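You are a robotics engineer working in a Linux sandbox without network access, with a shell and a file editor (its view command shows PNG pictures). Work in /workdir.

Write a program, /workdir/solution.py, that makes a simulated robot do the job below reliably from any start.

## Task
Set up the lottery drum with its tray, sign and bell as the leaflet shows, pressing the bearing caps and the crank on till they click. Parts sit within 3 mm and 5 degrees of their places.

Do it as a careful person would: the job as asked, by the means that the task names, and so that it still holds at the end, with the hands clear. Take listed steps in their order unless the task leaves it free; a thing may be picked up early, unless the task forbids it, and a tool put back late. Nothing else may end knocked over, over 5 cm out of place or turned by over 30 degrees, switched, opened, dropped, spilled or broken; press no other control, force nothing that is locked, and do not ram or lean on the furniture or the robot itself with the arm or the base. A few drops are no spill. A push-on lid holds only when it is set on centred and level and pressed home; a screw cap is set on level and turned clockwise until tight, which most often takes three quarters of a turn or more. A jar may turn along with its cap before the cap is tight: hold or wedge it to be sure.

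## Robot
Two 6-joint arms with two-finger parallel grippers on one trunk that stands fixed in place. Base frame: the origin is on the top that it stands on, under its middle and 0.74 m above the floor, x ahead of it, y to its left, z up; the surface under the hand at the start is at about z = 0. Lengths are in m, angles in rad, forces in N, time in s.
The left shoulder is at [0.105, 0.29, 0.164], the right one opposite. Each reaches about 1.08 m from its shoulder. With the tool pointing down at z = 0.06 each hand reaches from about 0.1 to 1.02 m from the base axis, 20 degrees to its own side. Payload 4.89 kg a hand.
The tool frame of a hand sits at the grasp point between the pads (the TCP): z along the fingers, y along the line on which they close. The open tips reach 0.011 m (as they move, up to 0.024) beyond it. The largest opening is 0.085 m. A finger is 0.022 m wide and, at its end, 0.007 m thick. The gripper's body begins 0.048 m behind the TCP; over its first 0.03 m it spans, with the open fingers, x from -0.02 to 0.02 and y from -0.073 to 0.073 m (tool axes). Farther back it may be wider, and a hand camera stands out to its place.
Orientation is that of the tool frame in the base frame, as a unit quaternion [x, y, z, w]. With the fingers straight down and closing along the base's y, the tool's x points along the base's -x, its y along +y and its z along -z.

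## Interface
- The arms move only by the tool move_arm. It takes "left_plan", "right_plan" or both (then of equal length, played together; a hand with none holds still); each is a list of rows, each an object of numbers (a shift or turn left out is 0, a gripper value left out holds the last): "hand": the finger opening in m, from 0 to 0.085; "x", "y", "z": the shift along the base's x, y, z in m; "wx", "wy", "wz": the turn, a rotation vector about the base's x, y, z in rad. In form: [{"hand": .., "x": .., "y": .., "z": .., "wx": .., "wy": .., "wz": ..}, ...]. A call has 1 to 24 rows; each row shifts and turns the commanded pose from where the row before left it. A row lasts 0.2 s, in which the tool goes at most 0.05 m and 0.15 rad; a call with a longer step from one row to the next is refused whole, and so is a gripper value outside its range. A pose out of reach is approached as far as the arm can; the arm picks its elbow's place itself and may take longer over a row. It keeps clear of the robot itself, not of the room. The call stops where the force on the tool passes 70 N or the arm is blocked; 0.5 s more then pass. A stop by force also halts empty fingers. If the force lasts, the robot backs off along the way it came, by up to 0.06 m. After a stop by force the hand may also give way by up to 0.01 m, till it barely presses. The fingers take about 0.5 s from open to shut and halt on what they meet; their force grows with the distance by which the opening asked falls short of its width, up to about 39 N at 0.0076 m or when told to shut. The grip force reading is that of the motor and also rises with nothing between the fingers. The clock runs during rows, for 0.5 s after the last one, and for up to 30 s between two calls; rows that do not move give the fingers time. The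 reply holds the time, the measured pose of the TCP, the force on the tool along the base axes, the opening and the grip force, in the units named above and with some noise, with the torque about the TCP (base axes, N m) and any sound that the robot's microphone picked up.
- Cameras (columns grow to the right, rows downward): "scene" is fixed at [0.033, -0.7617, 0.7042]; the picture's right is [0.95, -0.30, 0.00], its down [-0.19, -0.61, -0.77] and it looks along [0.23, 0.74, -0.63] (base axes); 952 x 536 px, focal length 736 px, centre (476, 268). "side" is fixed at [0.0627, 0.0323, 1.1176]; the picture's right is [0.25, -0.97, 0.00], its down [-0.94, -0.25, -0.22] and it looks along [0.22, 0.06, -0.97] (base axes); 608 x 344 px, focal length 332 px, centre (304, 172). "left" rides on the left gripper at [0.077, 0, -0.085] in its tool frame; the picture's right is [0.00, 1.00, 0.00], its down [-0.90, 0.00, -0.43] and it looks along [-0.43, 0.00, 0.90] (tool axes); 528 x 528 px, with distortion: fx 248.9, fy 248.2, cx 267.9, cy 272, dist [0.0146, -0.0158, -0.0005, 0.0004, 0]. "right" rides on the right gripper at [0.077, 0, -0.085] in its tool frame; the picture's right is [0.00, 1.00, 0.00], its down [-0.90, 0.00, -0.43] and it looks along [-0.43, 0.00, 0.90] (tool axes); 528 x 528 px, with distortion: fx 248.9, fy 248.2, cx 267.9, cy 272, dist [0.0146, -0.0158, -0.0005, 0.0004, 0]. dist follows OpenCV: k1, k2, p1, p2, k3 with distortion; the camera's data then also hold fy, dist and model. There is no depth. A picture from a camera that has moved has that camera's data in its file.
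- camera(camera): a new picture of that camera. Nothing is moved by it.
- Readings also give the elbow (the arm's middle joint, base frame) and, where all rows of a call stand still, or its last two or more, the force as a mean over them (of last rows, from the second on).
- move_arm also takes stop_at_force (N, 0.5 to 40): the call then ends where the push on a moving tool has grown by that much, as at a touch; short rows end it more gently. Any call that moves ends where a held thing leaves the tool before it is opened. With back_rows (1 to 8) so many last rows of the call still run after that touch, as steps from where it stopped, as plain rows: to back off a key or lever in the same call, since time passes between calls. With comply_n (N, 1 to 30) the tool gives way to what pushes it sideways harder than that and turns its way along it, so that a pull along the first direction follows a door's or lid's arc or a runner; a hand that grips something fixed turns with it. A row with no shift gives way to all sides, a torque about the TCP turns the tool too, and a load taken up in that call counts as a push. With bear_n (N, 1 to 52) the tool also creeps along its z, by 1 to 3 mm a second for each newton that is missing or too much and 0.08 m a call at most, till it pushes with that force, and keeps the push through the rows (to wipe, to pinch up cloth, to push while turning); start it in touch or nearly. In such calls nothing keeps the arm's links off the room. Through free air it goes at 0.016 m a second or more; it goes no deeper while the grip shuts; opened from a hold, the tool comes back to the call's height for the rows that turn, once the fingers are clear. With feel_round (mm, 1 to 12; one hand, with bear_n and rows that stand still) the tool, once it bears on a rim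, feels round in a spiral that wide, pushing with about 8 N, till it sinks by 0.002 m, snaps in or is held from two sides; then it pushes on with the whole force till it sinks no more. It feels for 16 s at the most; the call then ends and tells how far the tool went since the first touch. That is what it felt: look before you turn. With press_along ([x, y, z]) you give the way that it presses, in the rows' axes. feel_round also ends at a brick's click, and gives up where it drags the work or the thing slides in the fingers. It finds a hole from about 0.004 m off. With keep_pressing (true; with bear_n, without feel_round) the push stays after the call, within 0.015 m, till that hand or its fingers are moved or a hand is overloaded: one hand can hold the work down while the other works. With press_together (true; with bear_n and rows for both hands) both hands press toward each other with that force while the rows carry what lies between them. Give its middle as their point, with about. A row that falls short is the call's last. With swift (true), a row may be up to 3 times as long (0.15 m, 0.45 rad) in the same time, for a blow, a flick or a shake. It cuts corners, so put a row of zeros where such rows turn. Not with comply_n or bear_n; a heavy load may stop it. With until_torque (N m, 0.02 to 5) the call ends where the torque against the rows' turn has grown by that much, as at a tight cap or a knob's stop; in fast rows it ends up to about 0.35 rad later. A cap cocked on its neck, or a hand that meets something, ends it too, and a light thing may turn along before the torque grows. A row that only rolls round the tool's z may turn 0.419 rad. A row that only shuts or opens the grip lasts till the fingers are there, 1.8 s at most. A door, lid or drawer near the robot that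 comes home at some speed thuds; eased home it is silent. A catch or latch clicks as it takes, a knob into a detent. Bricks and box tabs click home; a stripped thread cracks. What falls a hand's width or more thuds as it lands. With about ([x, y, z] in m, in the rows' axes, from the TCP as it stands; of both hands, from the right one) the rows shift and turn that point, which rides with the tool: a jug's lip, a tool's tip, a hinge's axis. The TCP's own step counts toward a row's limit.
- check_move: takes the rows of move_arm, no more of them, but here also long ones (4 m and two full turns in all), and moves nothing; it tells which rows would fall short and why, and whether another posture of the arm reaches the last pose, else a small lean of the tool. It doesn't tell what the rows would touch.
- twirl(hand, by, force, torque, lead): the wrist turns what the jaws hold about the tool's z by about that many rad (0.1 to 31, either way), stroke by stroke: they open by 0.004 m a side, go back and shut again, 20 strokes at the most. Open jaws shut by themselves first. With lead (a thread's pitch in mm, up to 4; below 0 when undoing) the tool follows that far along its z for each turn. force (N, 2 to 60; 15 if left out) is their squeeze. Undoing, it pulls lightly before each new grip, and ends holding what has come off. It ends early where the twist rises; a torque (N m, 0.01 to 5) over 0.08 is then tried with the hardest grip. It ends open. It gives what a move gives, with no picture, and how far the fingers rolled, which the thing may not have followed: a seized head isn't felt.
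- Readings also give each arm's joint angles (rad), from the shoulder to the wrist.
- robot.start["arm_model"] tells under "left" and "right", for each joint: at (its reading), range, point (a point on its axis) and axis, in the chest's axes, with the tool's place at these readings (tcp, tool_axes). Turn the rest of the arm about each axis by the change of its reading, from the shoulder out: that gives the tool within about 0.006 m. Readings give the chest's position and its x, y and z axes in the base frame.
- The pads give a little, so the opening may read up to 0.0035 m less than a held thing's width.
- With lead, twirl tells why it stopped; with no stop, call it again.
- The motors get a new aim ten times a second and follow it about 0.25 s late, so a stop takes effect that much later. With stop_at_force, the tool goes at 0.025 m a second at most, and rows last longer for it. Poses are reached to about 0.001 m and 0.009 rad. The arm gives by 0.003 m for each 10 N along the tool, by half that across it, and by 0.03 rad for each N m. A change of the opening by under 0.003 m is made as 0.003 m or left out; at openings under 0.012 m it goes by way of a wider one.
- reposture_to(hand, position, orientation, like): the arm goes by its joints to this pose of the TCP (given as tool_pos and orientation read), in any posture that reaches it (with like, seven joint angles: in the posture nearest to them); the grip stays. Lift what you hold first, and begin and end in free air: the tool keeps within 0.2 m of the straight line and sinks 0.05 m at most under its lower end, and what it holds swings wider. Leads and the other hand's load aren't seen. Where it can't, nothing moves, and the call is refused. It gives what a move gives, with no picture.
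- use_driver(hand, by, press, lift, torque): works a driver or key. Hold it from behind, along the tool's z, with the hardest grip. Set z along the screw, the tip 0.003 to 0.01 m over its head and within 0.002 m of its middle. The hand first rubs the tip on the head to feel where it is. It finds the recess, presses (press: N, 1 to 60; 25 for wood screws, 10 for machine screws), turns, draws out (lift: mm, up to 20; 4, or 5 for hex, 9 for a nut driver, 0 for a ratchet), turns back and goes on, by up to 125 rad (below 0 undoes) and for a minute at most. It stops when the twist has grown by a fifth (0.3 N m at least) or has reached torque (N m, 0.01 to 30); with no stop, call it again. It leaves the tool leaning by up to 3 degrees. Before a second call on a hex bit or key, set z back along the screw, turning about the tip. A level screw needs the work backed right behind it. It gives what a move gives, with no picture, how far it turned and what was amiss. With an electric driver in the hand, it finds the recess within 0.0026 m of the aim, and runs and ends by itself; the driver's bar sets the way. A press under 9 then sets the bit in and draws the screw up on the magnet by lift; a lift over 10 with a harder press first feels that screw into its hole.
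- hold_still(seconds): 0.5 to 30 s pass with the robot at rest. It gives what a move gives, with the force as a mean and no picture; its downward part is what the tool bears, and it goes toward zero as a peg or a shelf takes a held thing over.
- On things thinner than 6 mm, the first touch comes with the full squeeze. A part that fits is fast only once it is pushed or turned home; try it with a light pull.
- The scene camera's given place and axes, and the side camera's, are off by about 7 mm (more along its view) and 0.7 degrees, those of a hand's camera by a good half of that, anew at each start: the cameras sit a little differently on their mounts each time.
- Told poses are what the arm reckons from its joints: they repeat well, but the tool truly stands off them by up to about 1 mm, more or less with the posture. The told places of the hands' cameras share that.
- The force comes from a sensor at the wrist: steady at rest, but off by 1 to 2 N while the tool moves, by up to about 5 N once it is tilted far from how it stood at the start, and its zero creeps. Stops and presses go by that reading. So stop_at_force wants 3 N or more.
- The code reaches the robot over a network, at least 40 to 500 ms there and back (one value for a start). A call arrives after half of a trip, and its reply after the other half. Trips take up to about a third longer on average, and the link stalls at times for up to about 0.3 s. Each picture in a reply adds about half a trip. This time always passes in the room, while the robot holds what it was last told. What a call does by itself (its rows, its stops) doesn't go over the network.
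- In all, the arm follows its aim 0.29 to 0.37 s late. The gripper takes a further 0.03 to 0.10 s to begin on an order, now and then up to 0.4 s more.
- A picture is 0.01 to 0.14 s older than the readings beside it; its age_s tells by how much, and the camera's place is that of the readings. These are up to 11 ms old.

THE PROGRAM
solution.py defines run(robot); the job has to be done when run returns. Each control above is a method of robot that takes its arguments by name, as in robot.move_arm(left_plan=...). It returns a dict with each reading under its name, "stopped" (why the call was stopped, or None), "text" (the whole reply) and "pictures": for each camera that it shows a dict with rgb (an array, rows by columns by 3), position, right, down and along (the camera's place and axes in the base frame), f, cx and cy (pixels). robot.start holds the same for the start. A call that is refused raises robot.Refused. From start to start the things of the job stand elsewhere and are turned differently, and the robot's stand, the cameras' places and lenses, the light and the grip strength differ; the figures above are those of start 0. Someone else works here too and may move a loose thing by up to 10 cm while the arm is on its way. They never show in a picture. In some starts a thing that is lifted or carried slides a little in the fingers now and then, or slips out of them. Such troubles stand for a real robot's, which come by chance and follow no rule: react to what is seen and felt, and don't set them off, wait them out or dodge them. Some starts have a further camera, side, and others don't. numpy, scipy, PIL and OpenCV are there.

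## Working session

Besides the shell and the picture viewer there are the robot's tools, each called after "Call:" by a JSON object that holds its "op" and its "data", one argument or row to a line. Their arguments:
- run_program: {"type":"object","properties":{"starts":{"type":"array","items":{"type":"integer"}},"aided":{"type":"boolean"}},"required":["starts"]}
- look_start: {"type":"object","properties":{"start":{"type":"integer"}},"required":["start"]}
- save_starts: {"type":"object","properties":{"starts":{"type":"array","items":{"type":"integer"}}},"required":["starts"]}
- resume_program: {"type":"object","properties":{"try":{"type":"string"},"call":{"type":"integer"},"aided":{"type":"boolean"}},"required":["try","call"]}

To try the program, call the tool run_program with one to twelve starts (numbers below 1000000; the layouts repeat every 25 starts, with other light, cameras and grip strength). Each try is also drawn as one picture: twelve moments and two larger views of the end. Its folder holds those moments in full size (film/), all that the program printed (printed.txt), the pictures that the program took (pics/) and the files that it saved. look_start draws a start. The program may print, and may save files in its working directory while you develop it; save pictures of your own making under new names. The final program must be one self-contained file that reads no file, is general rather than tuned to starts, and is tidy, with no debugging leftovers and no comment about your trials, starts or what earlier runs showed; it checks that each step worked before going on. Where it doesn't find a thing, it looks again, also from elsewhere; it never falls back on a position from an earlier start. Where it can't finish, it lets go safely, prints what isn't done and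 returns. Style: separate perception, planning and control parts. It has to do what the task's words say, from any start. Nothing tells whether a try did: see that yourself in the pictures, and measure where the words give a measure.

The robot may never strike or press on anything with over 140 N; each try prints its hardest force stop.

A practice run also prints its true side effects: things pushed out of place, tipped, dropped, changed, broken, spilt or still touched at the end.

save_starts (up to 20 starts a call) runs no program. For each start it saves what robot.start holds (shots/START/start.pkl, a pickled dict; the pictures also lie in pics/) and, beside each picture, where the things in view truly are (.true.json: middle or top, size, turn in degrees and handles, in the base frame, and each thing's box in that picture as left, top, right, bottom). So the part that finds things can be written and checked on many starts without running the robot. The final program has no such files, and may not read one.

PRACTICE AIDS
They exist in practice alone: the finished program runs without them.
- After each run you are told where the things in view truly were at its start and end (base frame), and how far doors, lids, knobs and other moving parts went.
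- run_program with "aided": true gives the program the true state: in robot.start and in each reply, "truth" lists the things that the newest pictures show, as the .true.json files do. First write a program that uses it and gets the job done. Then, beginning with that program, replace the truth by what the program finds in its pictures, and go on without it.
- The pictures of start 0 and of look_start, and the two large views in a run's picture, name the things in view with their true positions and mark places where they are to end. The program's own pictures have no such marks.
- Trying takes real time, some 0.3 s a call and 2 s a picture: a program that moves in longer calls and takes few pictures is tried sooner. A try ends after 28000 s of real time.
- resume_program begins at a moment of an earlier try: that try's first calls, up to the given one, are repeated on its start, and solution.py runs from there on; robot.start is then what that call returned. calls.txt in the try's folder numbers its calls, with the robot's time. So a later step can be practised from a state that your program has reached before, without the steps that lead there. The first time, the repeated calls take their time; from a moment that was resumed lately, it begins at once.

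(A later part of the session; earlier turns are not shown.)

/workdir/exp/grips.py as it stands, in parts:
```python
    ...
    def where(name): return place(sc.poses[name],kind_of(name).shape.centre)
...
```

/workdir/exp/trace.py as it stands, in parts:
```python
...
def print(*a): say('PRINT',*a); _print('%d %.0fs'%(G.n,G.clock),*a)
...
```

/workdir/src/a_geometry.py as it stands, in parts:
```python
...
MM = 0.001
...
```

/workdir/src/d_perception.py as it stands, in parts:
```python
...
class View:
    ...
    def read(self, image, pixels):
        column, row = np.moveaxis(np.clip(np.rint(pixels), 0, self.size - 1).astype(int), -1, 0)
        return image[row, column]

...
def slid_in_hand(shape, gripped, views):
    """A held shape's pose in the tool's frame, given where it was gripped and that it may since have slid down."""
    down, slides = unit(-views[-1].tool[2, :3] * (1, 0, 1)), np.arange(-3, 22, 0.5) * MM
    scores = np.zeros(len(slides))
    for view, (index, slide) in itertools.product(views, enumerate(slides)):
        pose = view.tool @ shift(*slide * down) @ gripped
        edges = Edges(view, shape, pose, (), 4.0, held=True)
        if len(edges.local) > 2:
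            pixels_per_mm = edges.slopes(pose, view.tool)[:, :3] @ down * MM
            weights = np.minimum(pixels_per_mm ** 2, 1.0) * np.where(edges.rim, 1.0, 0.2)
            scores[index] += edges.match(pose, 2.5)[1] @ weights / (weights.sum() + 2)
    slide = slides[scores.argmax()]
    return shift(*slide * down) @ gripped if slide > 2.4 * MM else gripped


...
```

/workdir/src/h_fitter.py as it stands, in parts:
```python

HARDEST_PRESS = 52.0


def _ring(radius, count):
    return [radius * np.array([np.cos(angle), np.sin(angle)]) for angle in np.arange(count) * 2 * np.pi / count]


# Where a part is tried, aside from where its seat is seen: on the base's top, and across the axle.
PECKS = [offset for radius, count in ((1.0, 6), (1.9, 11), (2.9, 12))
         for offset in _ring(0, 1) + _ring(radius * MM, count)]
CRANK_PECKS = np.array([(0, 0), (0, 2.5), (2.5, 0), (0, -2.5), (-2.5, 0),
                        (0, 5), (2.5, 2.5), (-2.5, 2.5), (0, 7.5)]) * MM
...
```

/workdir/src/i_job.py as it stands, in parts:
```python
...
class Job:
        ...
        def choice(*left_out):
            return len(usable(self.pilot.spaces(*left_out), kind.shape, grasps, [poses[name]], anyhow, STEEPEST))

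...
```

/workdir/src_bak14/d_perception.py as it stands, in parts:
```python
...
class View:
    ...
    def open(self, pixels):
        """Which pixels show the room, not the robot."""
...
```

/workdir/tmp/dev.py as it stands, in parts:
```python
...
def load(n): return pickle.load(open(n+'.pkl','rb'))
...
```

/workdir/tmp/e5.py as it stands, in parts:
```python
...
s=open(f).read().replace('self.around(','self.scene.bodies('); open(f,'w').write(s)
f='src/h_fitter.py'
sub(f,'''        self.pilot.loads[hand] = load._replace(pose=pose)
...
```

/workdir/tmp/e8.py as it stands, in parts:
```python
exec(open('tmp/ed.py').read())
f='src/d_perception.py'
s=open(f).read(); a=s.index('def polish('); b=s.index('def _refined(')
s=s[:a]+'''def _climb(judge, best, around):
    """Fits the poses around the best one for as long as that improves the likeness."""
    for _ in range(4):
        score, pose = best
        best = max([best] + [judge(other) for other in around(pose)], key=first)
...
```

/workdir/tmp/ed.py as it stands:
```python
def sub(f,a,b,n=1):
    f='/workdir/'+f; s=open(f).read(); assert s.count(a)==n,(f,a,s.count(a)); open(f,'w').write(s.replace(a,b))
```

```bash
cd /workdir && cat src/b_parts.py
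```

```text
# =============================================================================
# The kit: shapes in millimetres.  The base's x runs along the axle to the crank.
# =============================================================================

BASE_TOP = 22.0
POST_X, AXLE_Y, AXLE_Z = 39.0, 35.0, 117.0
POST_HEIGHT = 116.0
SIGN_AT, TRAY_AT, BELL_AT = (-88.0, 40.0), (0.0, -74.0), (-85.0, -68.0)
RACK_TOP, RACK_PITCH = 24.0, 55.0
CRANK_THROW = 46.0


def _octagon(apothem, x):
    radius = apothem / np.cos(22.5 * DEG)
    return [(x, radius * np.cos(a), radius * np.sin(a)) for a in (22.5 + 45 * np.arange(8)) * DEG]


def _on_leaflet(corners, colour, proud=0.2):
    """A patch of print, given along and up the leaning sheet."""
    sheet = shift(-96.5 * MM, 0, 2 * MM) @ turn(30 * DEG * Y)
    return Solid(place(sheet, np.array([(x, -u, v) for u, v in corners for x in (-proud, 3.0)]) * MM), colour)


BASE = Shape(
    [box((-125, 125), (-110, 110), (0, BASE_TOP), "brown"),
     turned([(BASE_TOP, 17.5), (29.5, 16), (31, 14)], "black", centre=(*BELL_AT, 0))],
    rectangle(-POST_X, AXLE_Y, 13, 41, BASE_TOP) + rectangle(POST_X, AXLE_Y, 13, 41, BASE_TOP)
    + rectangle(*SIGN_AT, 51, 7, BASE_TOP) + rectangle(*TRAY_AT, 72, 52, BASE_TOP), spacing=4 * MM)
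POST = Shape(
    [plate([(-34, 0), (34, 0), (15, 91), (-15, 91)], 12, "wood"),
     plate([(-20, -16), (20, -16), (20, 0), (-20, 0)], 12, "wood")]
    + [plate([(5.5 * s, 91), (15 * s, 91), (15 * s, 114.5), (13.5 * s, POST_HEIGHT), (7.5 * s, POST_HEIGHT),
              (5.5 * s, 113)], 12, "wood") for s in (-1, 1)])
SIGN = Shape(
    [plate([(-25, -14), (25, -14), (25, 81), (20, 86), (-20, 86), (-25, 81)], 6, "card")],
    [edge for s in (-1, 1)
     for edge in outline([(-22, 3 * s, 5), (22, 3 * s, 5), (22, 3 * s, 79), (-22, 3 * s, 79)], s * Y)])
RACK = Shape(
    [box((-42.5, 42.5), (-80, 80), (0, RACK_TOP), "rack")],
    rectangle(0, -RACK_PITCH, 42, 14, RACK_TOP) + rectangle(0, 0, 42, 14, RACK_TOP)
    + rectangle(0, RACK_PITCH, 52, 8, RACK_TOP),
    spacing=4 * MM)
RACK_PLACES = {"post 1": shift(0, -RACK_PITCH * MM, RACK_TOP * MM), "post 2": shift(0, 0, RACK_TOP * MM),
               "sign": shift(0, RACK_PITCH * MM, RACK_TOP * MM)}
FULL_RACK = joined((RACK, np.eye(4)), *zip((POST, POST, SIGN), RACK_PLACES.values()))
TRAY = Shape(
    [Solid(np.array([(i * x, j * y, z) for x, y in ((34.8, 22), (32, 24.8)) for i in (-1, 1) for j in (-1, 1)
                     for z in (0.5, 19.6)]) * MM, "red")], rectangle(0, 0, 64.5, 44.5, 19.6))
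DRUM = Shape(
    [Solid(np.array(_octagon(69.3, -27) + _octagon(69.3, 27)) * MM, "wood"),
     Solid(np.array(_octagon(63.5, -27.1) + _octagon(63.5, 27.1)) * MM, "red"),
     box((-18, 18), (-20, 20), (60, 69.5), "gold"),
     turned([(-32, 9), (32, 9)], "gold", axis=0),
     turned([(-48, 5), (64.5, 5), (66, 3.7)], "steel", axis=0)], spacing=3.5 * MM)
CAP = Shape([box((-18.5, 18.5), (-9.5, 9.5), (0, 22), "black")], spacing=2 * MM)
CRANK = Shape(
    [turned([(0, 11), (24, 11)], "black", axis=0),
     box((18, 24), (-6.5, 6.5), (-CRANK_THROW - 6, 0), "black"),
     turned([(24, 8), (28, 11), (53, 11), (56, 9.3)], "red", axis=0, centre=(0, 0, -CRANK_THROW))], spacing=2 * MM)
BELL = Shape(
    [turned([(0, 24.5), (2, 24), (10, 20)], "gold"),
     turned([(10, 20), (34, 16.8), (39, 13.5), (42, 7)], "gold"),
     turned([(42, 5), (78, 8.3), (88, 8.3), (93, 7), (96, 4.8)], "handle")])
LEAFLET = Shape(
    [_on_leaflet([(-210, 0), (210, 0), (210, 303), (-210, 303)], "white", 0.0),
     _on_leaflet([(-198, 216), (-141, 194), (-106, 221), (-163, 243)], "brown"),
     _on_leaflet([(-146, 35), (-90, 13), (-56, 42), (-112, 50)], "brown"),
     _on_leaflet([(63, 13), (91, 13), (91, 81), (63, 81)], "brown"),
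     _on_leaflet([(113, 13), (141, 13), (141, 81), (113, 81)], "brown"),
     _on_leaflet([(29, 226), (56, 214), (72, 233), (42, 243)], "red")], spacing=8 * MM)
# The table to the right of the kit, seen from the leaflet: other work lies there, and the hands keep off it.
NEXT_PLACE = Shape([box((-450, -130), (-900, -385), (0, 32))], spacing=40 * MM)
NEXT_STAND = Shape([box((-110, 100), (-900, -500), (0, 270))], spacing=40 * MM)


# A grip: the point between the pads, the line on which they close, the width there (mm), how far the
# fingertips may go beyond the point (mm, best first), and what the grip costs compared with the best one.
Grip = namedtuple("Grip", "point axis width depths cost")
# A kind of part: its shape, the turns that leave it looking the same, the poses it can rest in, the grips
# for fitting it, and more grips for picking it up from where it has fallen.
Kind = namedtuple("Kind", "shape twins rests grips spares", defaults=[(), ()])


def _resting(shape, *turns):
    """The poses of a shape lying on z = 0, middle over the origin, after each of some turns."""
    poses = [turn(np.array(vector) * DEG) for vector in turns]
    return [shift(*-place(pose, shape.centre)[:2], -place(pose, shape.corners)[:, 2].min()) @ pose for pose in poses]


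def _all_round(point, line, width, depths, count, cost=0):
    """Grips from all sides on something round that runs along x or z."""
    return [Grip(point, turn(k * np.pi / count * line)[:3, 1], width, depths, cost) for k in range(count)]


SAME, HALF_TURN = np.eye(4), turn(np.pi * Z)
DRUM_FACES = [turn(k * 45 * DEG * X) for k in range(8)]
SIX_SIDES = ((0, 0, 0), (90, 0, 0), (-90, 0, 0), (0, 90, 0), (0, -90, 0), (180, 0, 0))
KINDS = {
    "base": Kind(BASE, [SAME], [SAME]),
    "leaflet": Kind(LEAFLET, [SAME], [SAME]),
    "rack": Kind(RACK, [SAME], [SAME]),
    "post": Kind(POST, [SAME, HALF_TURN], _resting(POST, *SIX_SIDES[:3]),
                 [Grip((0, 0, 94), Y, 12, (20,), 0), Grip((0, 0, 100), X, 30, (8, 4, 1), 0.5),
                  Grip((0, 0, 96), X, 30, (-2, -5), 1.25)],
                 [Grip((0, 0, -9), X, 40, (3, 0), 0.8), Grip((0, 0, 0), Y, 12, (8,), 0.3),
                  Grip((0, 0, 35), Y, 12, (0,), 0.3), Grip((0, 0, 108), X, 30, (3, 0), 1.2)]
                 + [Grip((0, 0, z), X, width, (4, 1), 1.4) for z, width in ((5, 67), (48, 51), (72, 41))]),
    "sign": Kind(SIGN, [SAME, HALF_TURN], _resting(SIGN, *SIX_SIDES[:5]),
                 [Grip((0, 0, 64), Y, 6, (18,), 0)] + [Grip((0, 0, z), X, 50, (-9,), 1.5) for z in (45, 70)],
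                 [Grip((0, 0, z), X, 50, (10, 1.5, -1.4, -4.7, -9), 0.5 + abs(z - 50) / 80) for z in (45, 70, 10)]
                 + [Grip((0, 0, 36), Y, 6, (0,), 0.3), Grip((0, 0, 5), Y, 6, (10,), 0.3)]),
    "tray": Kind(TRAY, [SAME, HALF_TURN], _resting(TRAY, *SIX_SIDES),
                 [Grip((0, 0, 13), axis, width, depths, cost + extra)
                  for axis, width, cost in ((Y, 50, 0), (X, 70, 0.4))
                  for depths, extra in (((6,), 0), ((3, 0), 0.8))]),
    "drum": Kind(DRUM, DRUM_FACES, _resting(DRUM, *[(45 * k, 0, 0) for k in range(8)], (0, -71.9, 0), (0, 59.3, 0)),
                 [Grip((0, 0, 0), X, 54, (-31, -38), 0)],
                 [Grip((0, 0, 0), X, 54, (-45, -52), 0.5)]
                 + [grip for x in (-42, 48) for grip in _all_round((x, 0, 0), X, 10, (7, 1), 4, 2)]),
    "cap": Kind(CAP, [SAME, HALF_TURN], _resting(CAP, *SIX_SIDES),
                [Grip((0, y, 13), X, 37, (7, 3), abs(y) / 20) for y in (0, -4, 4)],
                [Grip((0, 0, 11), axis, width, (6, 2, -1), 0.3) for axis, width in ((X, 37), (Y, 19), (Z, 22))]
                + [Grip((x, 0, 11), axis, width, (4,), 1.5) for axis, width in ((Y, 19), (Z, 22)) for x in (-16, 16)]),
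    "crank": Kind(CRANK, [SAME], _resting(CRANK, (-90, 0, 0), (90, 0, 0)),
                  [Grip((41, 0, -CRANK_THROW), Z, 22, (7, 4, 2), 0)],
                  _all_round((41, 0, -CRANK_THROW), X, 22, (7, 2), 4) + _all_round((9, 0, 0), X, 22, (7, 2), 4)
                  + [Grip((12, 0, 0), X, 24, (7, 2), 0.8), Grip((37, 0, -CRANK_THROW), X, 38, (6, 2), 0.8)]),
    "bell": Kind(BELL, [turn(a * Z) for a in np.arange(4) * 90 * DEG],
                 _resting(BELL, (0, 0, 0), *(101.5 * axis for axis in (X, -X, Y, -Y))),
                 _all_round((0, 0, 78), Z, 16, (16, 6, 0), 6), _all_round((0, 0, 56), Z, 13, (8, 2), 12)),
}


def _points(*ranges):
    return np.array(list(itertools.product(*(np.unique(np.linspace(*ends, 16)) for ends in ranges)))) * MM


# A flat patch on a part: points on it, the way it faces and, where it is printed, their redness and yellowness.
Patch = namedtuple("Patch", "points normal tones", defaults=[None])


def _sign_print(side):
    """The heading and the three dots on one face of the sign."""
    across, up = np.mgrid[-21:22:2, 6:79:2].reshape(2, -1)
    tones = np.outer((np.abs(across) < 16) & (np.abs(up - 66.5) < 8.5), (0.09, 0.0))
    for height, tone in ((46, (0.06, 0.17)), (31, (0.38, 0.0)), (16, (-0.12, -0.17))):
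        tones[np.hypot(across + 13.6, up - height) < 5] = tone
    return Patch(np.c_[-side * across, np.full(len(up), 3 * side), up] * MM, side * Y, tones)


PRINTS = {SIGN: [_sign_print(-1), _sign_print(1)]}
CLOSED_ENDS = {TRAY: Patch(_points((-32, 32), (-22, 22), (0.5, 0.5)), -Z),
               CAP: Patch(_points((-16, 16), (-7, 7), (22, 22)), Z)}
HATCH, BESIDE_HATCH = _points((-13, 13), (-15, 15), (69.3, 69.3)), _points((-22.5, -22.5), (-22, 22), (69.3, 69.3))


def _seat(x, y, z, quarter_turns=0):
    return shift(x * MM, y * MM, z * MM) @ turn(quarter_turns * 90 * DEG * Z)


# The leaflet's steps in order: each part's place on the base, over what length it slides in, and from which side.
Step = namedtuple("Step", "seat entry side", defaults=[Z])
STEPS = {
    "post 1": Step(_seat(-POST_X, AXLE_Y, BASE_TOP, 1), 16 * MM),
    "post 2": Step(_seat(POST_X, AXLE_Y, BASE_TOP, 1), 16 * MM),
    "tray": Step(_seat(*TRAY_AT, BASE_TOP - 5), 5 * MM),
    "drum": Step(_seat(0, AXLE_Y, AXLE_Z), 29 * MM),
    "cap 1": Step(_seat(-POST_X, AXLE_Y, 128, 1), 10 * MM),
    "cap 2": Step(_seat(POST_X, AXLE_Y, 128, 1), 10 * MM),
    "crank": Step(_seat(52, AXLE_Y, AXLE_Z), 14 * MM, X),
    "sign": Step(_seat(*SIGN_AT, BASE_TOP), 14 * MM),
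    "bell": Step(_seat(*BELL_AT, BASE_TOP), 9 * MM),
}


def kind_of(name):
    return KINDS[name.split()[0]]
```

```bash
cd /workdir && cat src/i_job.py; cat tmp/t102.py; cat tmp/t104.py; ls tmp/curves*
```

```text
# =============================================================================
# The job
# =============================================================================

ATTEMPTS = 8
CRANK_ROLLS = np.array([81, -81, 99, -99, 63, -63, 117, -117]) * DEG  # turns at which the drum lies still on its posts


class Job:
    """Goes through the leaflet's steps in order, and tries a step anew when it has gone wrong."""

    def __init__(self, robot):
        self.arms, self.scene = Arms(robot), Scene()
        self.pilot = Pilot(self.arms, self.scene)
        self.lookout = Lookout(self.pilot)
        self.fitter = Fitter(self.lookout)
        self.clicked, self.shoves = set(), []

    def seated(self, name):
        return self.scene.holders.get(name) in ("base", "drum") and name not in self.scene.doubtful

    def done(self, name):
        return self.seated(name) and (name in self.clicked or not name.startswith("cap"))

    def holder(self, name):
        return next((hand for hand, load in self.pilot.loads.items() if load and load.name == name), None)

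    def bodies(self, name):
        return self.pilot.obstacles(name) + [(ARM_FEET, SAME)]

    def stops(self, name):
        area = self.lookout.kit_area()._replace(reach=(0.2, 0.36))
        return free_stops(kind_of(name), grid_of(area, 0.02).reshape(-1, 3), self.bodies(name))

    def pick(self, name, carry):
        with self.pilot.working_at(carry.hand, self.scene.poses[name] @ carry.grasp.tool):
            self.fitter.pick(name, carry)

    def put(self, skill, hand, target):
        with self.pilot.working_at(hand, target @ inverse(self.pilot.loads[hand].pose)):
            skill(hand, target)

    def put_aside(self, hand):
        load = self.pilot.loads[hand]
        for stops in self.stops(load.name):
            stop = plan_put(self.pilot.space(hand, alone=True), load, stops)
            if stop is not None:
                return self.put(self.fitter.set_down, hand, stop)
        raise Trouble(f"there is no place to set the {load.name} down")

    def relay(self, name, fitting, targets, leads_on):
        """Takes a part to a free place from which it can go on to a target.  Tells whether a hand could."""
        relay = plan_relay(self.pilot.spaces(name), kind_of(name), fitting, self.scene.poses[name], targets,
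                           self.stops(name), leads_on)
        if relay:
            self.pick(name, relay)
            self.put(self.fitter.set_down, relay.hand, relay.target)
        return bool(relay)

    def move_away(self, name):
        kind = kind_of(name)
        return self.relay(name, grasps_of(kind.shape, kind.grips), list(self.scene.seat(name) @ kind.twins), anyhow)

    def free_arms(self):
        """Sets the bell elsewhere if it stands where a shoulder has to swing for the work."""
        pose = self.scene.poses.get("bell")
        if pose is not None and any(cramps(hand, self.arms.joints(hand)[0], [(BELL, pose)]) for hand in HANDS):
            self.move_away("bell")

    def hindering(self, name):
        """The parts, not yet fitted, that keep the fingers from a part."""
        kind, poses = kind_of(name), self.scene.poses
        grasps = grasps_of(kind.shape, [*kind.grips, *kind.spares])

        def choice(*left_out):
            return len(usable(self.pilot.spaces(*left_out), kind.shape, grasps, [poses[name]], anyhow, STEEPEST))

        return [other for other in STEPS if other in poses and not self.seated(other)
                and 0 < gap(poses[name], poses[other])[0] < 0.2 and choice(name, other) > choice(name)]

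    def free_part(self, name):
        """Slides a part that no hand can grip into the open; if it stays put, takes a neighbour away instead.

        Tells whether there was anything to try.
        """
        shape, pose = kind_of(name).shape, self.scene.poses[name]
        earlier = [shove for start, shove in self.shoves if np.linalg.norm(start - place(pose, shape.centre)) < 0.02]
        shove = plan_shove(self.pilot.spaces(name), shape, pose, self.bodies(name), earlier)
        if (not shove or len(earlier) > 1) and any(map(self.move_away, self.hindering(name))):
            return True
        if shove:
            self.shoves.append((place(pose, shape.centre), shove))
            with self.pilot.working_at(shove.hand, shove.tool):
                self.fitter.shove(name, shove)
        return bool(shove)

    def lay_ready(self, name, targets, leads_on):
        """Gives a carry of a part to one of the targets.  Where there is none, the part is first moved elsewhere."""
        scene, kind = self.scene, kind_of(name)
        fitting = grasps_of(kind.shape, kind.grips)
        for _ in range(5):
            spaces = self.pilot.spaces(name)
            if carry := plan_carry(spaces, kind.shape, fitting, scene.poses[name], targets, leads_on):
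                return carry
            if not (fitting := usable(spaces, kind.shape, fitting, targets, leads_on)):
                scene.doubtful.add("base")
                raise Trouble("no hand has room at its place")
            if not self.relay(name, fitting, targets, leads_on) and (scene.holders[name] or not self.free_part(name)):
                break
            self.lookout.clear_doubts()
        scene.doubtful.add(name)
        self.pilot.leeway += 0.03
        raise Trouble("no hand can take it to its place")

    def fetch(self, name, targets, leads_on):
        """Gets a part into a hand that can take it to one of the targets.  Gives that hand and target."""
        for _ in range(3):
            if not self.holder(name):
                self.pick(name, self.lay_ready(name, targets, leads_on))
            hand = self.holder(name)
            target = plan_put(self.pilot.space(hand, alone=True), self.pilot.loads[hand], targets, leads_on)
            if target is not None:
                return hand, target
            self.put_aside(hand)
            self.lookout.clear_doubts()
        raise Trouble("it does not lie right in the hand")

    def fit_part(self, name):
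        clicks = self.arms.clicks
        if not self.seated(name):
            targets = [self.scene.seat(name) @ twin for twin in kind_of(name).twins]
            hand, target = self.fetch(name, targets, anyhow)
            self.put(self.fitter.seat, hand, target)
            if not name.startswith("cap"):
                self.lookout.confirm(name, [self.pilot.view(hand)])
        if name.startswith("cap"):
            if self.arms.clicks == clicks:
                self.fitter.press_cap(name)
            self.clicked.add(name)

    def fit_crank(self):
        """The crank goes on with its arm about level, so the drum is first turned to match."""
        scene = self.scene

        def targets(rolls):
            return [scene.seat("crank") @ turn(roll * X) for roll in rolls]

        def backing(hand, target, tool):
            base, spaces = scene.poses["base"], self.pilot.spaces("crank")
            return plan_backing(spaces[hand], backings(spaces[OTHER[hand]], base), base, target, tool)

        def backed(*way):
            return backing(*way) is not None

        rolls = CRANK_ROLLS
        if not self.holder("crank"):
            carry = self.lay_ready("crank", targets(rolls), backed)
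            roll = rotation_between(SAME, inverse(scene.seat("crank")) @ carry.target)[0]
            self.fitter.turn_drum(roll, 20 * DEG, 3.5 * DEG)
        if np.abs(rolls - scene.roll_of("drum")).min() < 10 * DEG:
            rolls = [scene.roll_of("drum")]
        hand, target = self.fetch("crank", targets(rolls), backed)
        stand = backing(hand, target, target @ inverse(self.pilot.loads[hand].pose))
        with self.pilot.working_at(OTHER[hand], stand):
            self.fitter.press_crank(hand, target, stand)
        swing = -0.5 * scene.roll_of("crank")  # the crank's weight turns the drum part of the way back
        scene.move("drum", scene.poses["drum"] @ turn(swing * X))

    def level_drum(self):
        """Turns the drum until its hatch is on top, as the leaflet shows it, and sees that the crank is on."""
        self.fitter.turn_drum(0.0, 50 * DEG, 2.5 * DEG)
        self.lookout.confirm("crank", [self.pilot.view(hand) for hand in HANDS])

    def inspect(self):
        """Looks whether the loose parts still sit in their places."""
        views = self.lookout.views_of("base", 2)
        self.lookout.measure("base", views)
        for name in ("tray", "sign", "bell"):
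            if self.seated(name):
                self.lookout.confirm(name, views)
        self.fitter.turn_drum(0.0, 20 * DEG, 3.5 * DEG)

    def persist(self, title, action):
        """Tries an action until it works.  A part that will not go to its place is set down and gripped anew."""
        misfit = False
        for attempt in range(ATTEMPTS):
            try:
                self.fitter.note_drops()
                for hand, load in self.pilot.loads.items():
                    if load and (load.name != title or misfit or attempt % 3 == 2):
                        self.put_aside(hand)
                self.lookout.clear_doubts()
                return action()
            except Trouble as trouble:
                print(f"{title}: {trouble}.")
                misfit = isinstance(trouble, Misfit)
        if not self.done(title):
            raise Trouble(f"gave up on the {title}")

    def do_step(self, name):
        source = "rack" if name in RACK_PLACES else name
        if source not in self.scene.poses and not self.holder(name):
            self.lookout.find(source)
        if name != "crank":
            self.fit_part(name)
        elif not self.seated(name):
            self.fit_crank()
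        if name == "crank":
            self.level_drum()

    def assemble(self):
        self.lookout.survey()
        for _ in range(3):
            for name in STEPS:
                if not self.done(name):
                    self.persist("room for the arms", self.free_arms)
                    self.lookout.calibrate()
                    self.persist(name, functools.partial(self.do_step, name))
            self.persist("last look", self.inspect)
            if all(map(self.done, STEPS)):
                return

    def withdraw(self):
        """Sets down what is still held and takes both hands clear."""
        self.fitter.note_drops()
        for hand in HANDS:
            with contextlib.suppress(Trouble):
                if self.pilot.loads[hand]:
                    self.put_aside(hand)
        for hand in 2 * sorted(HANDS, key=lambda hand: self.arms.pose(hand)[2, 3]):
            with contextlib.suppress(Trouble):
                self.pilot.park(hand)


def run(robot):
    job = Job(robot)
    try:
        job.assemble()
    except Trouble as trouble:
        print(f"Stopped: {trouble}.")
    job.withdraw()
    missing = [name for name in STEPS if not job.done(name)]
    print(f"Not done: {', '.join(missing)}." if missing else "The lottery drum is set up.")
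exec(open('/workdir/tmp/rdev.py').read())
import sys,time
np.set_printoptions(precision=1,suppress=True,linewidth=200)
D=pickle.load(open('/workdir/tmp/held.pkl','rb')); RR=functools.lru_cache(4)(Run)
def extra():
    import sys; sys.path.insert(0,'/workdir/tmp'); from pics import table
    T=table(36,39); g=next(d[4] for d in D if d[3]=='post 1').copy(); g[:3,3]=(0,0,0.0985)
    for n in (54,57):
        f=T[n]; j=json.load(open(f[:-4]+'.json')); j['rgb']=cv2.imread(f)[...,::-1].copy()
        tool=frame(Rotation.from_matrix(np.c_[j['right'],j['down'],j['along']]).as_matrix(),j['position'])@inverse(CAMERA)
        v=View(j,tool,SAME,[(gripper(0.0122),tool)],(np.array([[9.,9,9]]),np.array([0.01]))); v.rgb=j['rgb']
        yield (36,39,n),'post 1',g,22.0,v
def cases(kind,every=3):
    if kind=='post': yield from extra()
    for i,(r,s,k,name,g,sl) in enumerate(D):
        if name.startswith(kind) and (sl>2.8 or i%every==0): yield (r,s,k[0]),name,g,sl,RR(r,s).view(k)
def evaluate(kind,f,every=3):
    E=[];t=time.time()
    for tag,name,g,sl,v in cases(kind,every):
        p=f(kind_of(name).shape,g,[v]); e=np.linalg.norm((p-g)[:3,3])*1e3; E.append(e-sl)
        if abs(e-sl)>2.9: print('  ',tag,name,'true %.1f got %.1f'%(sl,e))
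    print(kind,len(E),'rms %.2f'%np.sqrt(np.mean(np.square(E))),'bad',(np.abs(E)>2.9).sum(),'%.0fs'%(time.time()-t),flush=True)
if sys.argv[0].endswith('t102.py'):
    for k in sys.argv[1:]: evaluate(k,slid_in_hand)
import pickle,numpy as np
S=np.arange(-3,33,0.5)
F={'old':lambda c:c[:,0]*(S<22),'wide':lambda c:c[:,0],'inner':lambda c:c[:,1],'xlike':lambda c:c[:,0]*c[:,2],'xlike2':lambda c:c[:,0]*c[:,2]**2,'+like':lambda c:c[:,0]+c[:,2],'+2like':lambda c:c[:,0]+2*c[:,2],'+4like':lambda c:c[:,0]+4*c[:,2],'+col':lambda c:c[:,0]+c[:,3],'+3col':lambda c:c[:,0]+3*c[:,3],'in+like':lambda c:c[:,1]+c[:,2],'both+2like':lambda c:c[:,0]+c[:,1]+2*c[:,2],'like':lambda c:c[:,2]}
for n,f in F.items():
    o=[]
    for k in 'post drum sign tray cap crank bell'.split():
        E=np.array([(lambda s:s*(s>2.4))(S[f(c).argmax()])-sl for _,sl,c in pickle.load(open('/workdir/tmp/curves_%s.pkl'%k,'rb'))]); o.append('%s %d/%d/%d'%(k,(abs(E)>8).sum(),(abs(E)>2.9).sum(),len(E)))
    print('%-11s'%n,*o)
tmp/curves_bell.pkl
tmp/curves_cap.pkl
tmp/curves_crank.pkl
tmp/curves_drum.pkl
tmp/curves_post.pkl
tmp/curves_sign.pkl
tmp/curves_tray.pkl
```

```bash
cd /workdir && cat > tmp/t105.py <<'EOF'
import pickle,numpy as np
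S=np.arange(-3,33,0.5)
C={k:pickle.load(open('/workdir/tmp/curves_%s.pkl'%k,'rb')) for k in 'post drum sign tray cap crank bell'.split()}
for top in (22,25.5,27,33):
  for pen in (0,0.001,0.002,0.004):
    o=[]
    for k in C:
        E=np.array([(lambda s:s*(s>2.4))(S[((c[:,0]-pen*S)-9*(S>=top)).argmax()])-sl for _,sl,c in C[k]]); o.append('%s %d/%d/%d'%(k,(abs(E)>8).sum(),(abs(E)>2.9).sum(),len(E)))
    print(top,pen,*o)
for k in C: print(k, np.round(sorted(sl for _,sl,_ in C[k] if sl>2.8),1))
EOF
python tmp/t105.py
```

```text
22 0 post 3/9/246 drum 2/2/64 sign 0/7/70 tray 0/0/61 cap 0/1/152 crank 0/2/56 bell 1/3/49
22 0.001 post 5/9/246 drum 2/2/64 sign 0/7/70 tray 0/0/61 cap 0/1/152 crank 0/2/56 bell 1/3/49
22 0.002 post 5/9/246 drum 2/2/64 sign 0/7/70 tray 0/0/61 cap 0/2/152 crank 0/2/56 bell 1/3/49
22 0.004 post 6/9/246 drum 2/2/64 sign 0/7/70 tray 0/0/61 cap 0/2/152 crank 0/2/56 bell 1/3/49
25.5 0 post 0/6/246 drum 2/2/64 sign 0/7/70 tray 0/0/61 cap 0/1/152 crank 0/2/56 bell 1/3/49
25.5 0.001 post 0/5/246 drum 2/2/64 sign 0/7/70 tray 0/0/61 cap 0/1/152 crank 0/2/56 bell 1/3/49
25.5 0.002 post 1/5/246 drum 2/2/64 sign 0/7/70 tray 0/0/61 cap 0/2/152 crank 0/2/56 bell 1/3/49
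25.5 0.004 post 1/4/246 drum 2/2/64 sign 0/7/70 tray 0/0/61 cap 0/2/152 crank 0/2/56 bell 1/3/49
27 0 post 1/7/246 drum 2/2/64 sign 1/7/70 tray 0/0/61 cap 0/1/152 crank 0/2/56 bell 1/3/49
27 0.001 post 0/5/246 drum 2/2/64 sign 0/7/70 tray 0/0/61 cap 0/1/152 crank 0/2/56 bell 1/3/49
27 0.002 post 1/5/246 drum 2/2/64 sign 0/7/70 tray 0/0/61 cap 0/2/152 crank 0/2/56 bell 1/3/49
27 0.004 post 1/4/246 drum 2/2/64 sign 0/7/70 tray 0/0/61 cap 0/2/152 crank 0/2/56 bell 1/3/49
33 0 post 1/7/246 drum 0/0/64 sign 1/7/70 tray 0/0/61 cap 0/1/152 crank 0/2/56 bell 1/3/49
33 0.001 post 0/5/246 drum 0/0/64 sign 0/7/70 tray 0/0/61 cap 0/1/152 crank 0/2/56 bell 1/3/49
33 0.002 post 1/5/246 drum 0/0/64 sign 0/7/70 tray 0/0/61 cap 0/2/152 crank 0/2/56 bell 1/3/49
33 0.004 post 1/4/246 drum 0/0/64 sign 0/7/70 tray 0/0/61 cap 0/2/152 crank 0/2/56 bell 1/3/49
post [ 3.   3.2  3.5  3.6  3.8  3.8  3.8  5.   5.1  5.6  5.6  5.7  5.9  6.1
  6.5  7.2  7.6 11.6 13.8 14.5 15.5 17.3 17.7 18.5 18.8 20.2 20.4 22.
 22.  23.9 23.9 24.5]
drum [ 3.4  3.5  3.8  4.2  4.5  4.9  6.7  7.   7.7  7.7 11.6 11.7 30.2 30.9]
sign [ 3.   3.4  3.5  3.9  4.3  4.7  5.1  5.2  5.6  5.7  5.7  5.9  6.8  6.9
  7.   7.2  8.9  9.   9.8  9.8 10.6 11.6 12.2]
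tray [3.8 4.6 4.7 5.2 5.3 6.1 6.4 6.6]
cap [3.6 4.2 4.5 4.9 5.1 5.3 5.3 5.4 5.5 5.8 5.9 7.7 8.1 8.4 8.7]
crank []
bell []
```

```bash
cd /workdir && cat > tmp/t106.py <<'EOF'
import numpy as np
rng=np.random.default_rng(0)
def ring(r,n): return [r*np.array([np.cos(a),np.sin(a)]) for a in np.arange(n)*2*np.pi/n]
P={'old':[o for r,n in ((1.0,6),(1.9,11),(2.9,12)) for o in ring(0,1)+ring(r,n)]}
def sp(n,a,b,ph=0): return [np.sqrt(k/n)*np.array([a*np.cos(2.4*k+ph),b*np.sin(2.4*k+ph)]) for k in range(n)]
P['one56']=sp(56,2.9,2.0)
P['3x19']=[o for p in range(3) for o in sp(19,2.9,2.0,2.1*p)]
P['3x20 3,2']=[o for p in range(3) for o in sp(20,3,2.0,2.4*20*p)]
P['2x28']=[o for p in range(2) for o in sp(28,2.9,2.0,2.4*28*p)]
P['2x30 3,2']=[o for p in range(2) for o in sp(30,3,2.0,2.4*30*p)]
P['3x22 3,2.2']=[o for p in range(3) for o in sp(22,3,2.2,2.4*22*p)]
N=40000
for nm,true in (('typ',rng.normal(0,1,(N,2))*(0.9,0.55)),('2.2x',rng.normal(0,1,(N,2))*(0.2,0.5)+np.c_[rng.choice([-2.2,2.2],N),np.zeros(N)])):
  for k,p in P.items():
    p=np.array(p); d=np.abs(true[:,None]-p[None]-rng.normal(0,0.3,(N,len(p),2)))
    hit=(d<0.5).all(-1); ok=hit.any(1)
    print(nm,'%-12s'%k,len(p),'miss %.3f'%(1-ok.mean()),'mean pecks %.1f'%(np.where(ok,hit.argmax(1)+1,len(p)).mean()))
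EOF
python tmp/t106.py
```

```text
typ old          32 miss 0.151 mean pecks 9.3
typ one56        56 miss 0.014 mean pecks 7.9
typ 3x19         57 miss 0.013 mean pecks 9.5
typ 3x20 3,2     60 miss 0.011 mean pecks 9.7
typ 2x28         56 miss 0.013 mean pecks 8.8
typ 2x30 3,2     60 miss 0.012 mean pecks 8.6
typ 3x22 3,2.2   66 miss 0.011 mean pecks 10.3
2.2x old          32 miss 0.341 mean pecks 20.6
2.2x one56        56 miss 0.033 mean pecks 28.9
2.2x 3x19         57 miss 0.033 mean pecks 19.9
2.2x 3x20 3,2     60 miss 0.031 mean pecks 19.9
2.2x 2x28         56 miss 0.033 mean pecks 21.8
2.2x 2x30 3,2     60 miss 0.025 mean pecks 21.6
2.2x 3x22 3,2.2   66 miss 0.022 mean pecks 21.3
```

```bash
cd /workdir && cp -r src src_bak15 && cat > tmp/e1.py <<'EOF'
exec(open('tmp/ed.py').read())
sub('src/h_fitter.py','''HARDEST_PRESS = 52.0


def _ring(radius, count):
    return [radius * np.array([np.cos(angle), np.sin(angle)]) for angle in np.arange(count) * 2 * np.pi / count]


# Where a part is tried, aside from where its seat is seen: on the base's top, and across the axle.
PECKS = [offset for radius, count in ((1.0, 6), (1.9, 11), (2.9, 12))
         for offset in _ring(0, 1) + _ring(radius * MM, count)]
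''','''HARDEST_PRESS = 52.0

# Where a part is tried, aside from where its seat is seen: in a spiral on the base's top, and across the axle.
PECKS = [np.sqrt(k / 56) * np.array([2.9 * np.cos(2.4 * k), 2.0 * np.sin(2.4 * k)]) * MM for k in range(56)]
''')
sub('src/d_perception.py','''np.arange(-3, 22, 0.5) * MM
    scores = np.zeros(len(slides))
''','''np.arange(-3, 33, 0.5) * MM
    scores = -len(views) * slides  # of two slides that look alike, the shorter is the likelier
''')
EOF
cat tmp/ed.py; python tmp/e1.py; diff -r src src_bak15; cat src/a_geometry.py src/c_robot.py
```

```text
def sub(f,a,b,n=1):
    f='/workdir/'+f; s=open(f).read(); assert s.count(a)==n,(f,a,s.count(a)); open(f,'w').write(s.replace(a,b))
diff -r src/d_perception.py src_bak15/d_perception.py
576,577c576,577
<     down, slides = unit(-views[-1].tool[2, :3] * (1, 0, 1)), np.arange(-3, 33, 0.5) * MM
<     scores = -len(views) * slides  # of two slides that look alike, the shorter is the likelier
---
>     down, slides = unit(-views[-1].tool[2, :3] * (1, 0, 1)), np.arange(-3, 22, 0.5) * MM
>     scores = np.zeros(len(slides))
diff -r src/h_fitter.py src_bak15/h_fitter.py
4,5c4,11
< # Where a part is tried, aside from where its seat is seen: in a spiral on the base's top, and across the axle.
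< PECKS = [np.sqrt(k / 56) * np.array([2.9 * np.cos(2.4 * k), 2.0 * np.sin(2.4 * k)]) * MM for k in range(56)]
---
> 
> def _ring(radius, count):
>     return [radius * np.array([np.cos(angle), np.sin(angle)]) for angle in np.arange(count) * 2 * np.pi / count]
> 
> 
> # Where a part is tried, aside from where its seat is seen: on the base's top, and across the axle.
> PECKS = [offset for radius, count in ((1.0, 6), (1.9, 11), (2.9, 12))
>          for offset in _ring(0, 1) + _ring(radius * MM, count)]
"""Sets up the lottery drum: posts, tray, drum, bearing caps, crank, sign, bell.

The file has five parts: geometry and the parts' shapes, perception, planning,
control, and the job itself.  Lengths are in metres, poses are 4x4 matrices.
"""
import contextlib
import functools
import itertools
import re
from collections import namedtuple

import cv2
import numpy as np
from scipy.spatial import ConvexHull
from scipy.spatial.transform import Rotation

# =============================================================================
# Geometry
# =============================================================================

MM = 0.001
DEG = np.pi / 180
X, Y, Z = np.eye(3)


def first(entry):
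    """What a score or cost with its subject is sorted by."""
    return entry[0]


def unit(v):
    v = np.asarray(v, float)
    return v / np.maximum(np.linalg.norm(v, axis=-1, keepdims=True), 1e-12)


def frame(rotation=None, origin=(0, 0, 0)):
    pose = np.eye(4)
    if rotation is not None:
        pose[:3, :3] = rotation
    pose[:3, 3] = origin
    return pose


def shift(x=0.0, y=0.0, z=0.0):
    return frame(None, (x, y, z))


def turn(vector, about=(0, 0, 0)):
    """The pose that turns by a rotation vector about a point."""
    rotation = cv2.Rodrigues(np.asarray(vector, float))[0]
    return frame(rotation, about - rotation @ np.asarray(about, float))


def twist(six):
    """The pose of a shift (first three numbers) and a turn (last three)."""
    return shift(*six[:3]) @ turn(six[3:])


def inverse(pose):
    return np.linalg.inv(pose)


def place(pose, points):
    return np.asarray(points, float) @ pose[:3, :3].T + pose[:3, 3]


def rotation_between(start, end):
    """The rotation vector, in the outer axes, from one pose to another."""
    return Rotation.from_matrix(end[:3, :3] @ start[:3, :3].T).as_rotvec()


def gap(one, other):
    """Distance and angle between two poses."""
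    return np.linalg.norm(one[:3, 3] - other[:3, 3]), np.linalg.norm(rotation_between(one, other))


def slant(pose):
    """How far a pose's z axis is from pointing straight down."""
    return np.arccos(np.clip(-pose[2, 2], -1, 1))


def wrap(angle):
    return (angle + np.pi) % (2 * np.pi) - np.pi


class Solid:
    """A convex body of one colour: its corners, face planes and edges."""

    def __init__(self, corners, colour=None):
        self.corners = np.asarray(corners, float)
        self.colour = colour
        hull = ConvexHull(self.corners)
        planes = hull.equations
        _, distinct = np.unique(np.round(planes, 5) + 0.0, axis=0, return_index=True)
        self.normals, self.offsets = planes[distinct, :3], planes[distinct, 3]
        self.triangles = self.corners[hull.simplices]
        self.triangle_normals = planes[:, :3]
        self.edges = []
        for i, neighbours in enumerate(hull.neighbors):
            for k, j in enumerate(neighbours):
                if i < j and planes[i, :3] @ planes[j, :3] < 0.9999:
                    a, b = self.corners[np.delete(hull.simplices[i], k)]
                    self.edges.append((a, b, planes[i, :3], planes[j, :3]))

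    def distance(self, points):
        """Signed distance to the nearest face plane; never more than the true distance."""
        return (points @ self.normals.T + self.offsets).max(axis=-1)

    def crossed(self, points, eye):
        """Which of the sight lines from the points to the eye pass through the body."""
        at_point = points @ self.normals.T + self.offsets + 0.15 * MM
        at_eye = self.normals @ eye + self.offsets + 0.15 * MM
        slope = at_point - at_eye
        share = at_point / np.where(np.abs(slope) < 1e-12, 1e-12, slope)
        enters = np.where(slope >= 0, share, 0.0).max(axis=1)
        leaves = np.where(slope < 0, share, 1.0).min(axis=1)
        return np.maximum(enters, 0.0) < np.minimum(leaves, 1.0)


def box(xs, ys, zs, colour=None):
    """A box from its ranges in millimetres."""
    return Solid(np.array(list(itertools.product(xs, ys, zs)), float) * MM, colour)


def plate(outline, thickness, colour):
    """A flat piece in the x-z plane from its outline in millimetres."""
    return Solid(np.array([(x, y, z) for x, z in outline for y in (-thickness / 2, thickness / 2)]) * MM, colour)


def turned(profile, colour, axis=2, centre=(0, 0, 0), sides=24):
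    """A body of revolution from (place along the axis, radius) pairs in millimetres."""
    angles = (np.arange(sides) + 0.5) * 2 * np.pi / sides
    corners = np.array([(r * np.cos(a), r * np.sin(a), h) for h, r in profile for a in angles])
    return Solid((np.roll(corners, axis + 1, axis=1) + centre) * MM, colour)


def outline(points, normal):
    """The edges of a closed line, in millimetres, drawn on or cut into a face."""
    points = np.asarray(points, float) * MM
    return [(a, b, normal, normal) for a, b in zip(points, np.roll(points, -1, axis=0))]


def rectangle(x, y, width, depth, z):
    return outline([(x + i * width / 2, y + j * depth / 2, z) for i, j in ((-1, -1), (1, -1), (1, 1), (-1, 1))], Z)


class Shape:
    """A rigid thing made of solids, with sample points on its edges and its surface."""

    def __init__(self, solids, lines=(), spacing=2.5 * MM):
        self.solids, self.lines = solids, lines
        self.corners = np.vstack([solid.corners for solid in solids])
        self.low, self.high = self.corners.min(axis=0), self.corners.max(axis=0)
        self.centre = (self.low + self.high) / 2
        self.radius = np.linalg.norm(self.corners - self.centre, axis=1).max()
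        self._sample_edges(spacing)
        self._sample_surface(spacing)
        self.centroid = self.skin.mean(axis=0)
        points = np.vstack([self.corners, self.edge_points, self.skin]
                           + [solid.corners.mean(axis=0) for solid in solids])
        self.probes = points[np.unique(np.round(points / (6 * MM)), axis=0, return_index=True)[1]]

    def _buried(self, points, owner, depth):
        others = [solid.distance(points) < -depth for solid in self.solids if solid is not owner]
        return np.any(others, axis=0) if others else np.zeros(len(points), bool)

    def _sample_edges(self, spacing):
        rows, self.edge_colours = [], []
        sources = [(solid, edge) for solid in self.solids for edge in solid.edges]
        for solid, (a, b, left, right) in sources + [(None, line) for line in self.lines]:
            length = np.linalg.norm(b - a)
            if length < 0.4 * spacing:
                continue
            count = max(1, int(length / spacing))
            points = a + (np.arange(count)[:, None] + 0.5) / count * (b - a)
            rounded = solid is not None and left @ right > np.cos(35 * DEG)
            if solid is not None:
                points = points[~self._buried(points, solid, -0.01 * MM)]
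            rows += [np.r_[point, unit(b - a), left, right, rounded] for point in points]
            self.edge_colours += [solid.colour if solid else ""] * len(points)
        rows = np.array(rows)
        self.edge_points, self.edge_ways = rows[:, 0:3], rows[:, 3:6]
        self.edge_faces, self.edge_rounded = (rows[:, 6:9], rows[:, 9:12]), rows[:, 12] > 0
        self.edge_colours = np.array(self.edge_colours)

    def _sample_surface(self, spacing):
        random = np.random.default_rng(0)
        points, normals, colours = [], [], []
        for solid in self.solids:
            a, b, c = solid.triangles.transpose(1, 0, 2)
            areas = np.linalg.norm(np.cross(b - a, c - a), axis=1) / 2
            count = int(areas.sum() / (1.6 * spacing) ** 2) + 4
            picks = np.searchsorted(np.cumsum(areas), (np.arange(count) + 0.5) / count * areas.sum())
            found = np.einsum("nk,nkd->nd", random.dirichlet(np.ones(3), count), solid.triangles[picks])
            keep = ~self._buried(found, solid, -0.01 * MM)
            points.append(found[keep])
            normals.append(solid.triangle_normals[picks][keep])
            colours += [solid.colour] * int(keep.sum())
        self.skin, self.skin_normals, self.skin_colours = np.vstack(points), np.vstack(normals), np.array(colours)

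    def distance(self, points):
        return np.min([solid.distance(points) for solid in self.solids], axis=0)

    def within(self, points, reach):
        """Which points lie within reach of the bounding box."""
        return np.all((points > self.low - reach) & (points < self.high + reach), axis=-1)

    def hides(self, points, eye):
        """Which points the shape hides from an eye; a solid that holds the eye hides nothing."""
        sights = unit(points - eye)
        aside = np.linalg.norm(np.cross(sights, self.centre - eye), axis=1)
        near, hidden = np.flatnonzero(aside < self.radius), np.zeros(len(points), bool)
        for solid in self.solids if len(near) else []:
            if solid.distance(eye) > 6 * MM:
                hidden[near] |= solid.crossed(points[near], eye)
        return hidden


def joined(*pieces):
    """One shape out of several, each given with its pose."""
    solids = [Solid(place(pose, solid.corners), solid.colour) for shape, pose in pieces for solid in shape.solids]
    lines = [(*place(pose, line[:2]), *(line[2:] @ pose[:3, :3].T)) for shape, pose in pieces for line in shape.lines]
    return Shape(solids, lines, spacing=4 * MM)


def room_among(points, bodies):
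    """How far each point is from the nearest of some things, given as shapes and poses; at most a metre."""
    return np.min([np.ones(len(points))]
                  + [shape.distance(place(inverse(pose), points)) for shape, pose in bodies], axis=0)

# =============================================================================
# The robot: its joints, its links as balls and its gripper as solids
# =============================================================================

HANDS = ("left", "right")
OTHER = {"left": "right", "right": "left"}
MIRROR = {"left": np.array([1.0, -1.0, 1.0, 1.0]), "right": np.ones(4)}
ARM_FOOT = np.array([0.06, -0.42, 0.0])
SHOULDER_HEIGHT, UPPER_ARM, FOREARM, WRIST_LINK, TOOL_LENGTH = 0.164, 0.425, 0.3922, 0.1, 0.242
UPPER_ARM_SIDE, FOREARM_SIDE, WRIST_SIDE = 0.138, 0.007, 0.134
JOINT_LOW = np.array([-2.85, -1.55, 0.25, -1.05, 0.35, -2.92])
JOINT_HIGH = np.array([2.85, 1.85, 2.78, 4.65, 2.79, 2.92])
WIDEST = 0.085
DOWN = np.diag([-1.0, 1.0, -1.0, 1.0])
CAMERA = shift(0.077, 0, -0.085) @ turn(-25.5 * DEG * Y) @ turn(90 * DEG * Z)

# Balls along the arm: from which joint to which, how many, their radius, and how far the robot keeps off them.
LINKS = ((0, 0, 1, 0.08, 0.012), (0, 1, 4, 0.066, 0.022), (1, 2, 3, 0.066, 0.022), (2, 3, 9, 0.056, 0.024),
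         (3, 4, 3, 0.066, 0.042), (4, 5, 10, 0.047, 0.016), (5, 6, 4, 0.05, 0.008), (6, 7, 3, 0.05, 0.008),
         (7, 8, 3, 0.046, 0.008))
LINK_OF_BALL = np.concatenate([[index] * link[2] for index, link in enumerate(LINKS)])
BALL_RADII, BALL_MARGINS = np.array([link[3:] for link in LINKS])[LINK_OF_BALL].T


def mirrored(hand, poses):
    return poses * MIRROR[hand] * MIRROR[hand][:, None]


def forward(hand, joints):
    """The tool's poses and the centres of the arm's balls for rows of joint angles."""
    pan, lift, bend, pitch, yaw, roll = np.atleast_2d(joints).T[:, :, None]
    ahead, aside = np.cos(pan) * X + np.sin(pan) * Y, np.cos(pan) * Y - np.sin(pan) * X

    def leaning(angle):
        return np.sin(angle) * ahead + np.cos(angle) * Z

    link = leaning(lift + bend + np.pi / 2 - pitch)
    along = np.cos(yaw) * aside + np.sin(yaw) * np.cross(aside, link)
    across = -np.cos(roll) * link - np.sin(roll) * np.cross(along, link)
    chain = np.cumsum(np.broadcast_arrays(
        ARM_FOOT, SHOULDER_HEIGHT * Z, UPPER_ARM_SIDE * aside, UPPER_ARM * leaning(lift),
        (FOREARM_SIDE - UPPER_ARM_SIDE) * aside, FOREARM * leaning(lift + bend),
        (WRIST_SIDE - FOREARM_SIDE) * aside, WRIST_LINK * link, 0.075 * along), axis=0)
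    poses = np.tile(np.eye(4), (len(pan), 1, 1))
    poses[:, :3] = np.stack([across, np.cross(along, across), along, chain[7] + TOOL_LENGTH * along], axis=2)
    balls = [chain[a] + share * (chain[b] - chain[a])
             for a, b, count, *_ in LINKS for share in np.linspace(0, 1, count)]
    return mirrored(hand, poses), np.stack(balls, axis=1) * MIRROR[hand][:3]


def joints_for(hand, pose):
    """The elbow-up joint angles for a pose of the tool, or None where it is out of reach."""
    pose = mirrored(hand, pose)
    along = pose[:3, 2]
    wrist = pose[:3, 3] - TOOL_LENGTH * along - ARM_FOOT - SHOULDER_HEIGHT * Z
    reach = np.hypot(*wrist[:2])
    if reach < WRIST_SIDE + 0.02:
        return None
    pan = np.arctan2(wrist[1], wrist[0]) - np.arcsin(WRIST_SIDE / reach)
    ahead, aside = np.array([np.cos(pan), np.sin(pan), 0]), np.array([-np.sin(pan), np.cos(pan), 0])
    link = unit(np.cross(along, aside))
    out, up = (wrist - WRIST_LINK * link) @ np.c_[ahead, Z]
    cosine = (out ** 2 + up ** 2 - UPPER_ARM ** 2 - FOREARM ** 2) / (2 * UPPER_ARM * FOREARM)
    if abs(cosine) > 1:
        return None
    bend = np.arccos(cosine)
    lift = np.arctan2(out, up) - np.arctan2(FOREARM * np.sin(bend), UPPER_ARM + FOREARM * cosine)
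    pitch = 1.8 + wrap(lift + bend + np.pi / 2 - np.arctan2(link @ ahead, link[2]) - 1.8)
    roll = np.arctan2(-np.cross(along, link) @ pose[:3, 0], -link @ pose[:3, 0])
    joints = np.array([pan, lift, bend, pitch, np.arccos(np.clip(along @ aside, -1, 1)), roll])
    return joints if np.all((joints > JOINT_LOW) & (joints < JOINT_HIGH)) else None


def fingertip(opening):
    """How far the fingertips reach beyond the TCP."""
    return 57.15 * MM * np.sqrt(1 - (opening / 2 / (57.15 * MM) - 0.1045) ** 2) - 32.6 * MM


@functools.lru_cache(maxsize=None)
def _gripper(opening):
    half, tip = opening / 2, fingertip(opening * MM) / MM
    widest = 61 + 12 * opening / 85
    pieces = (([(half, tip), (half + 7, tip), (half + 13, tip - 9), (half + 13, tip - 42), (half, tip - 42)], 11.2),
              ([(half + 2, tip - 38), (half + 14, tip - 38), (half + 31, tip - 44), (half + 31, tip - 58),
                (half + 2, tip - 58)], 16),
              ([(half + 2, tip - 48), (half + 31, tip - 48), (widest, -62), (widest, -92), (12, -92), (8, -75)], 20))
    solids = [Solid(np.array([(x, side * y, z) for y, z in points for x in (-depth, depth)]) * MM)
              for points, depth in pieces for side in (-1, 1)]
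    palm = [(i * x, j * y, z) for x, y, z in ((15, 26, -48), (21, 42, -72), (26, 42, -100))
            for i in (-1, 1) for j in (-1, 1)]
    solids += [Solid(np.array(palm) * MM), turned([(-170, 40), (-98, 40)], None, sides=12),
               box((-53, -28), (-18, 18), (-121, -83)), box((35, 99), (-18, 18), (-122, -86))]
    return Shape(solids, spacing=8 * MM)


def gripper(opening):
    return _gripper(int(round(opening / MM)))


MAST = Shape(
    [turned([(0, 52), (52, 52)], None, sides=12), turned([(52, 25), (90, 25)], None, sides=12),
     box((-118, 77), (-42, 42), (86, 107)),
     Solid(place(shift(0.01, 0, 0.1) @ turn(-16 * DEG * Y), turned([(0, 23), (1000, 23)], None, sides=12).corners))],
    spacing=20 * MM)
ARM_FEET = Shape([turned([(0, 76), (230, 76)], None, centre=ARM_FOOT * MIRROR[hand][:3] / MM, sides=12)
                  for hand in HANDS], spacing=20 * MM)
```

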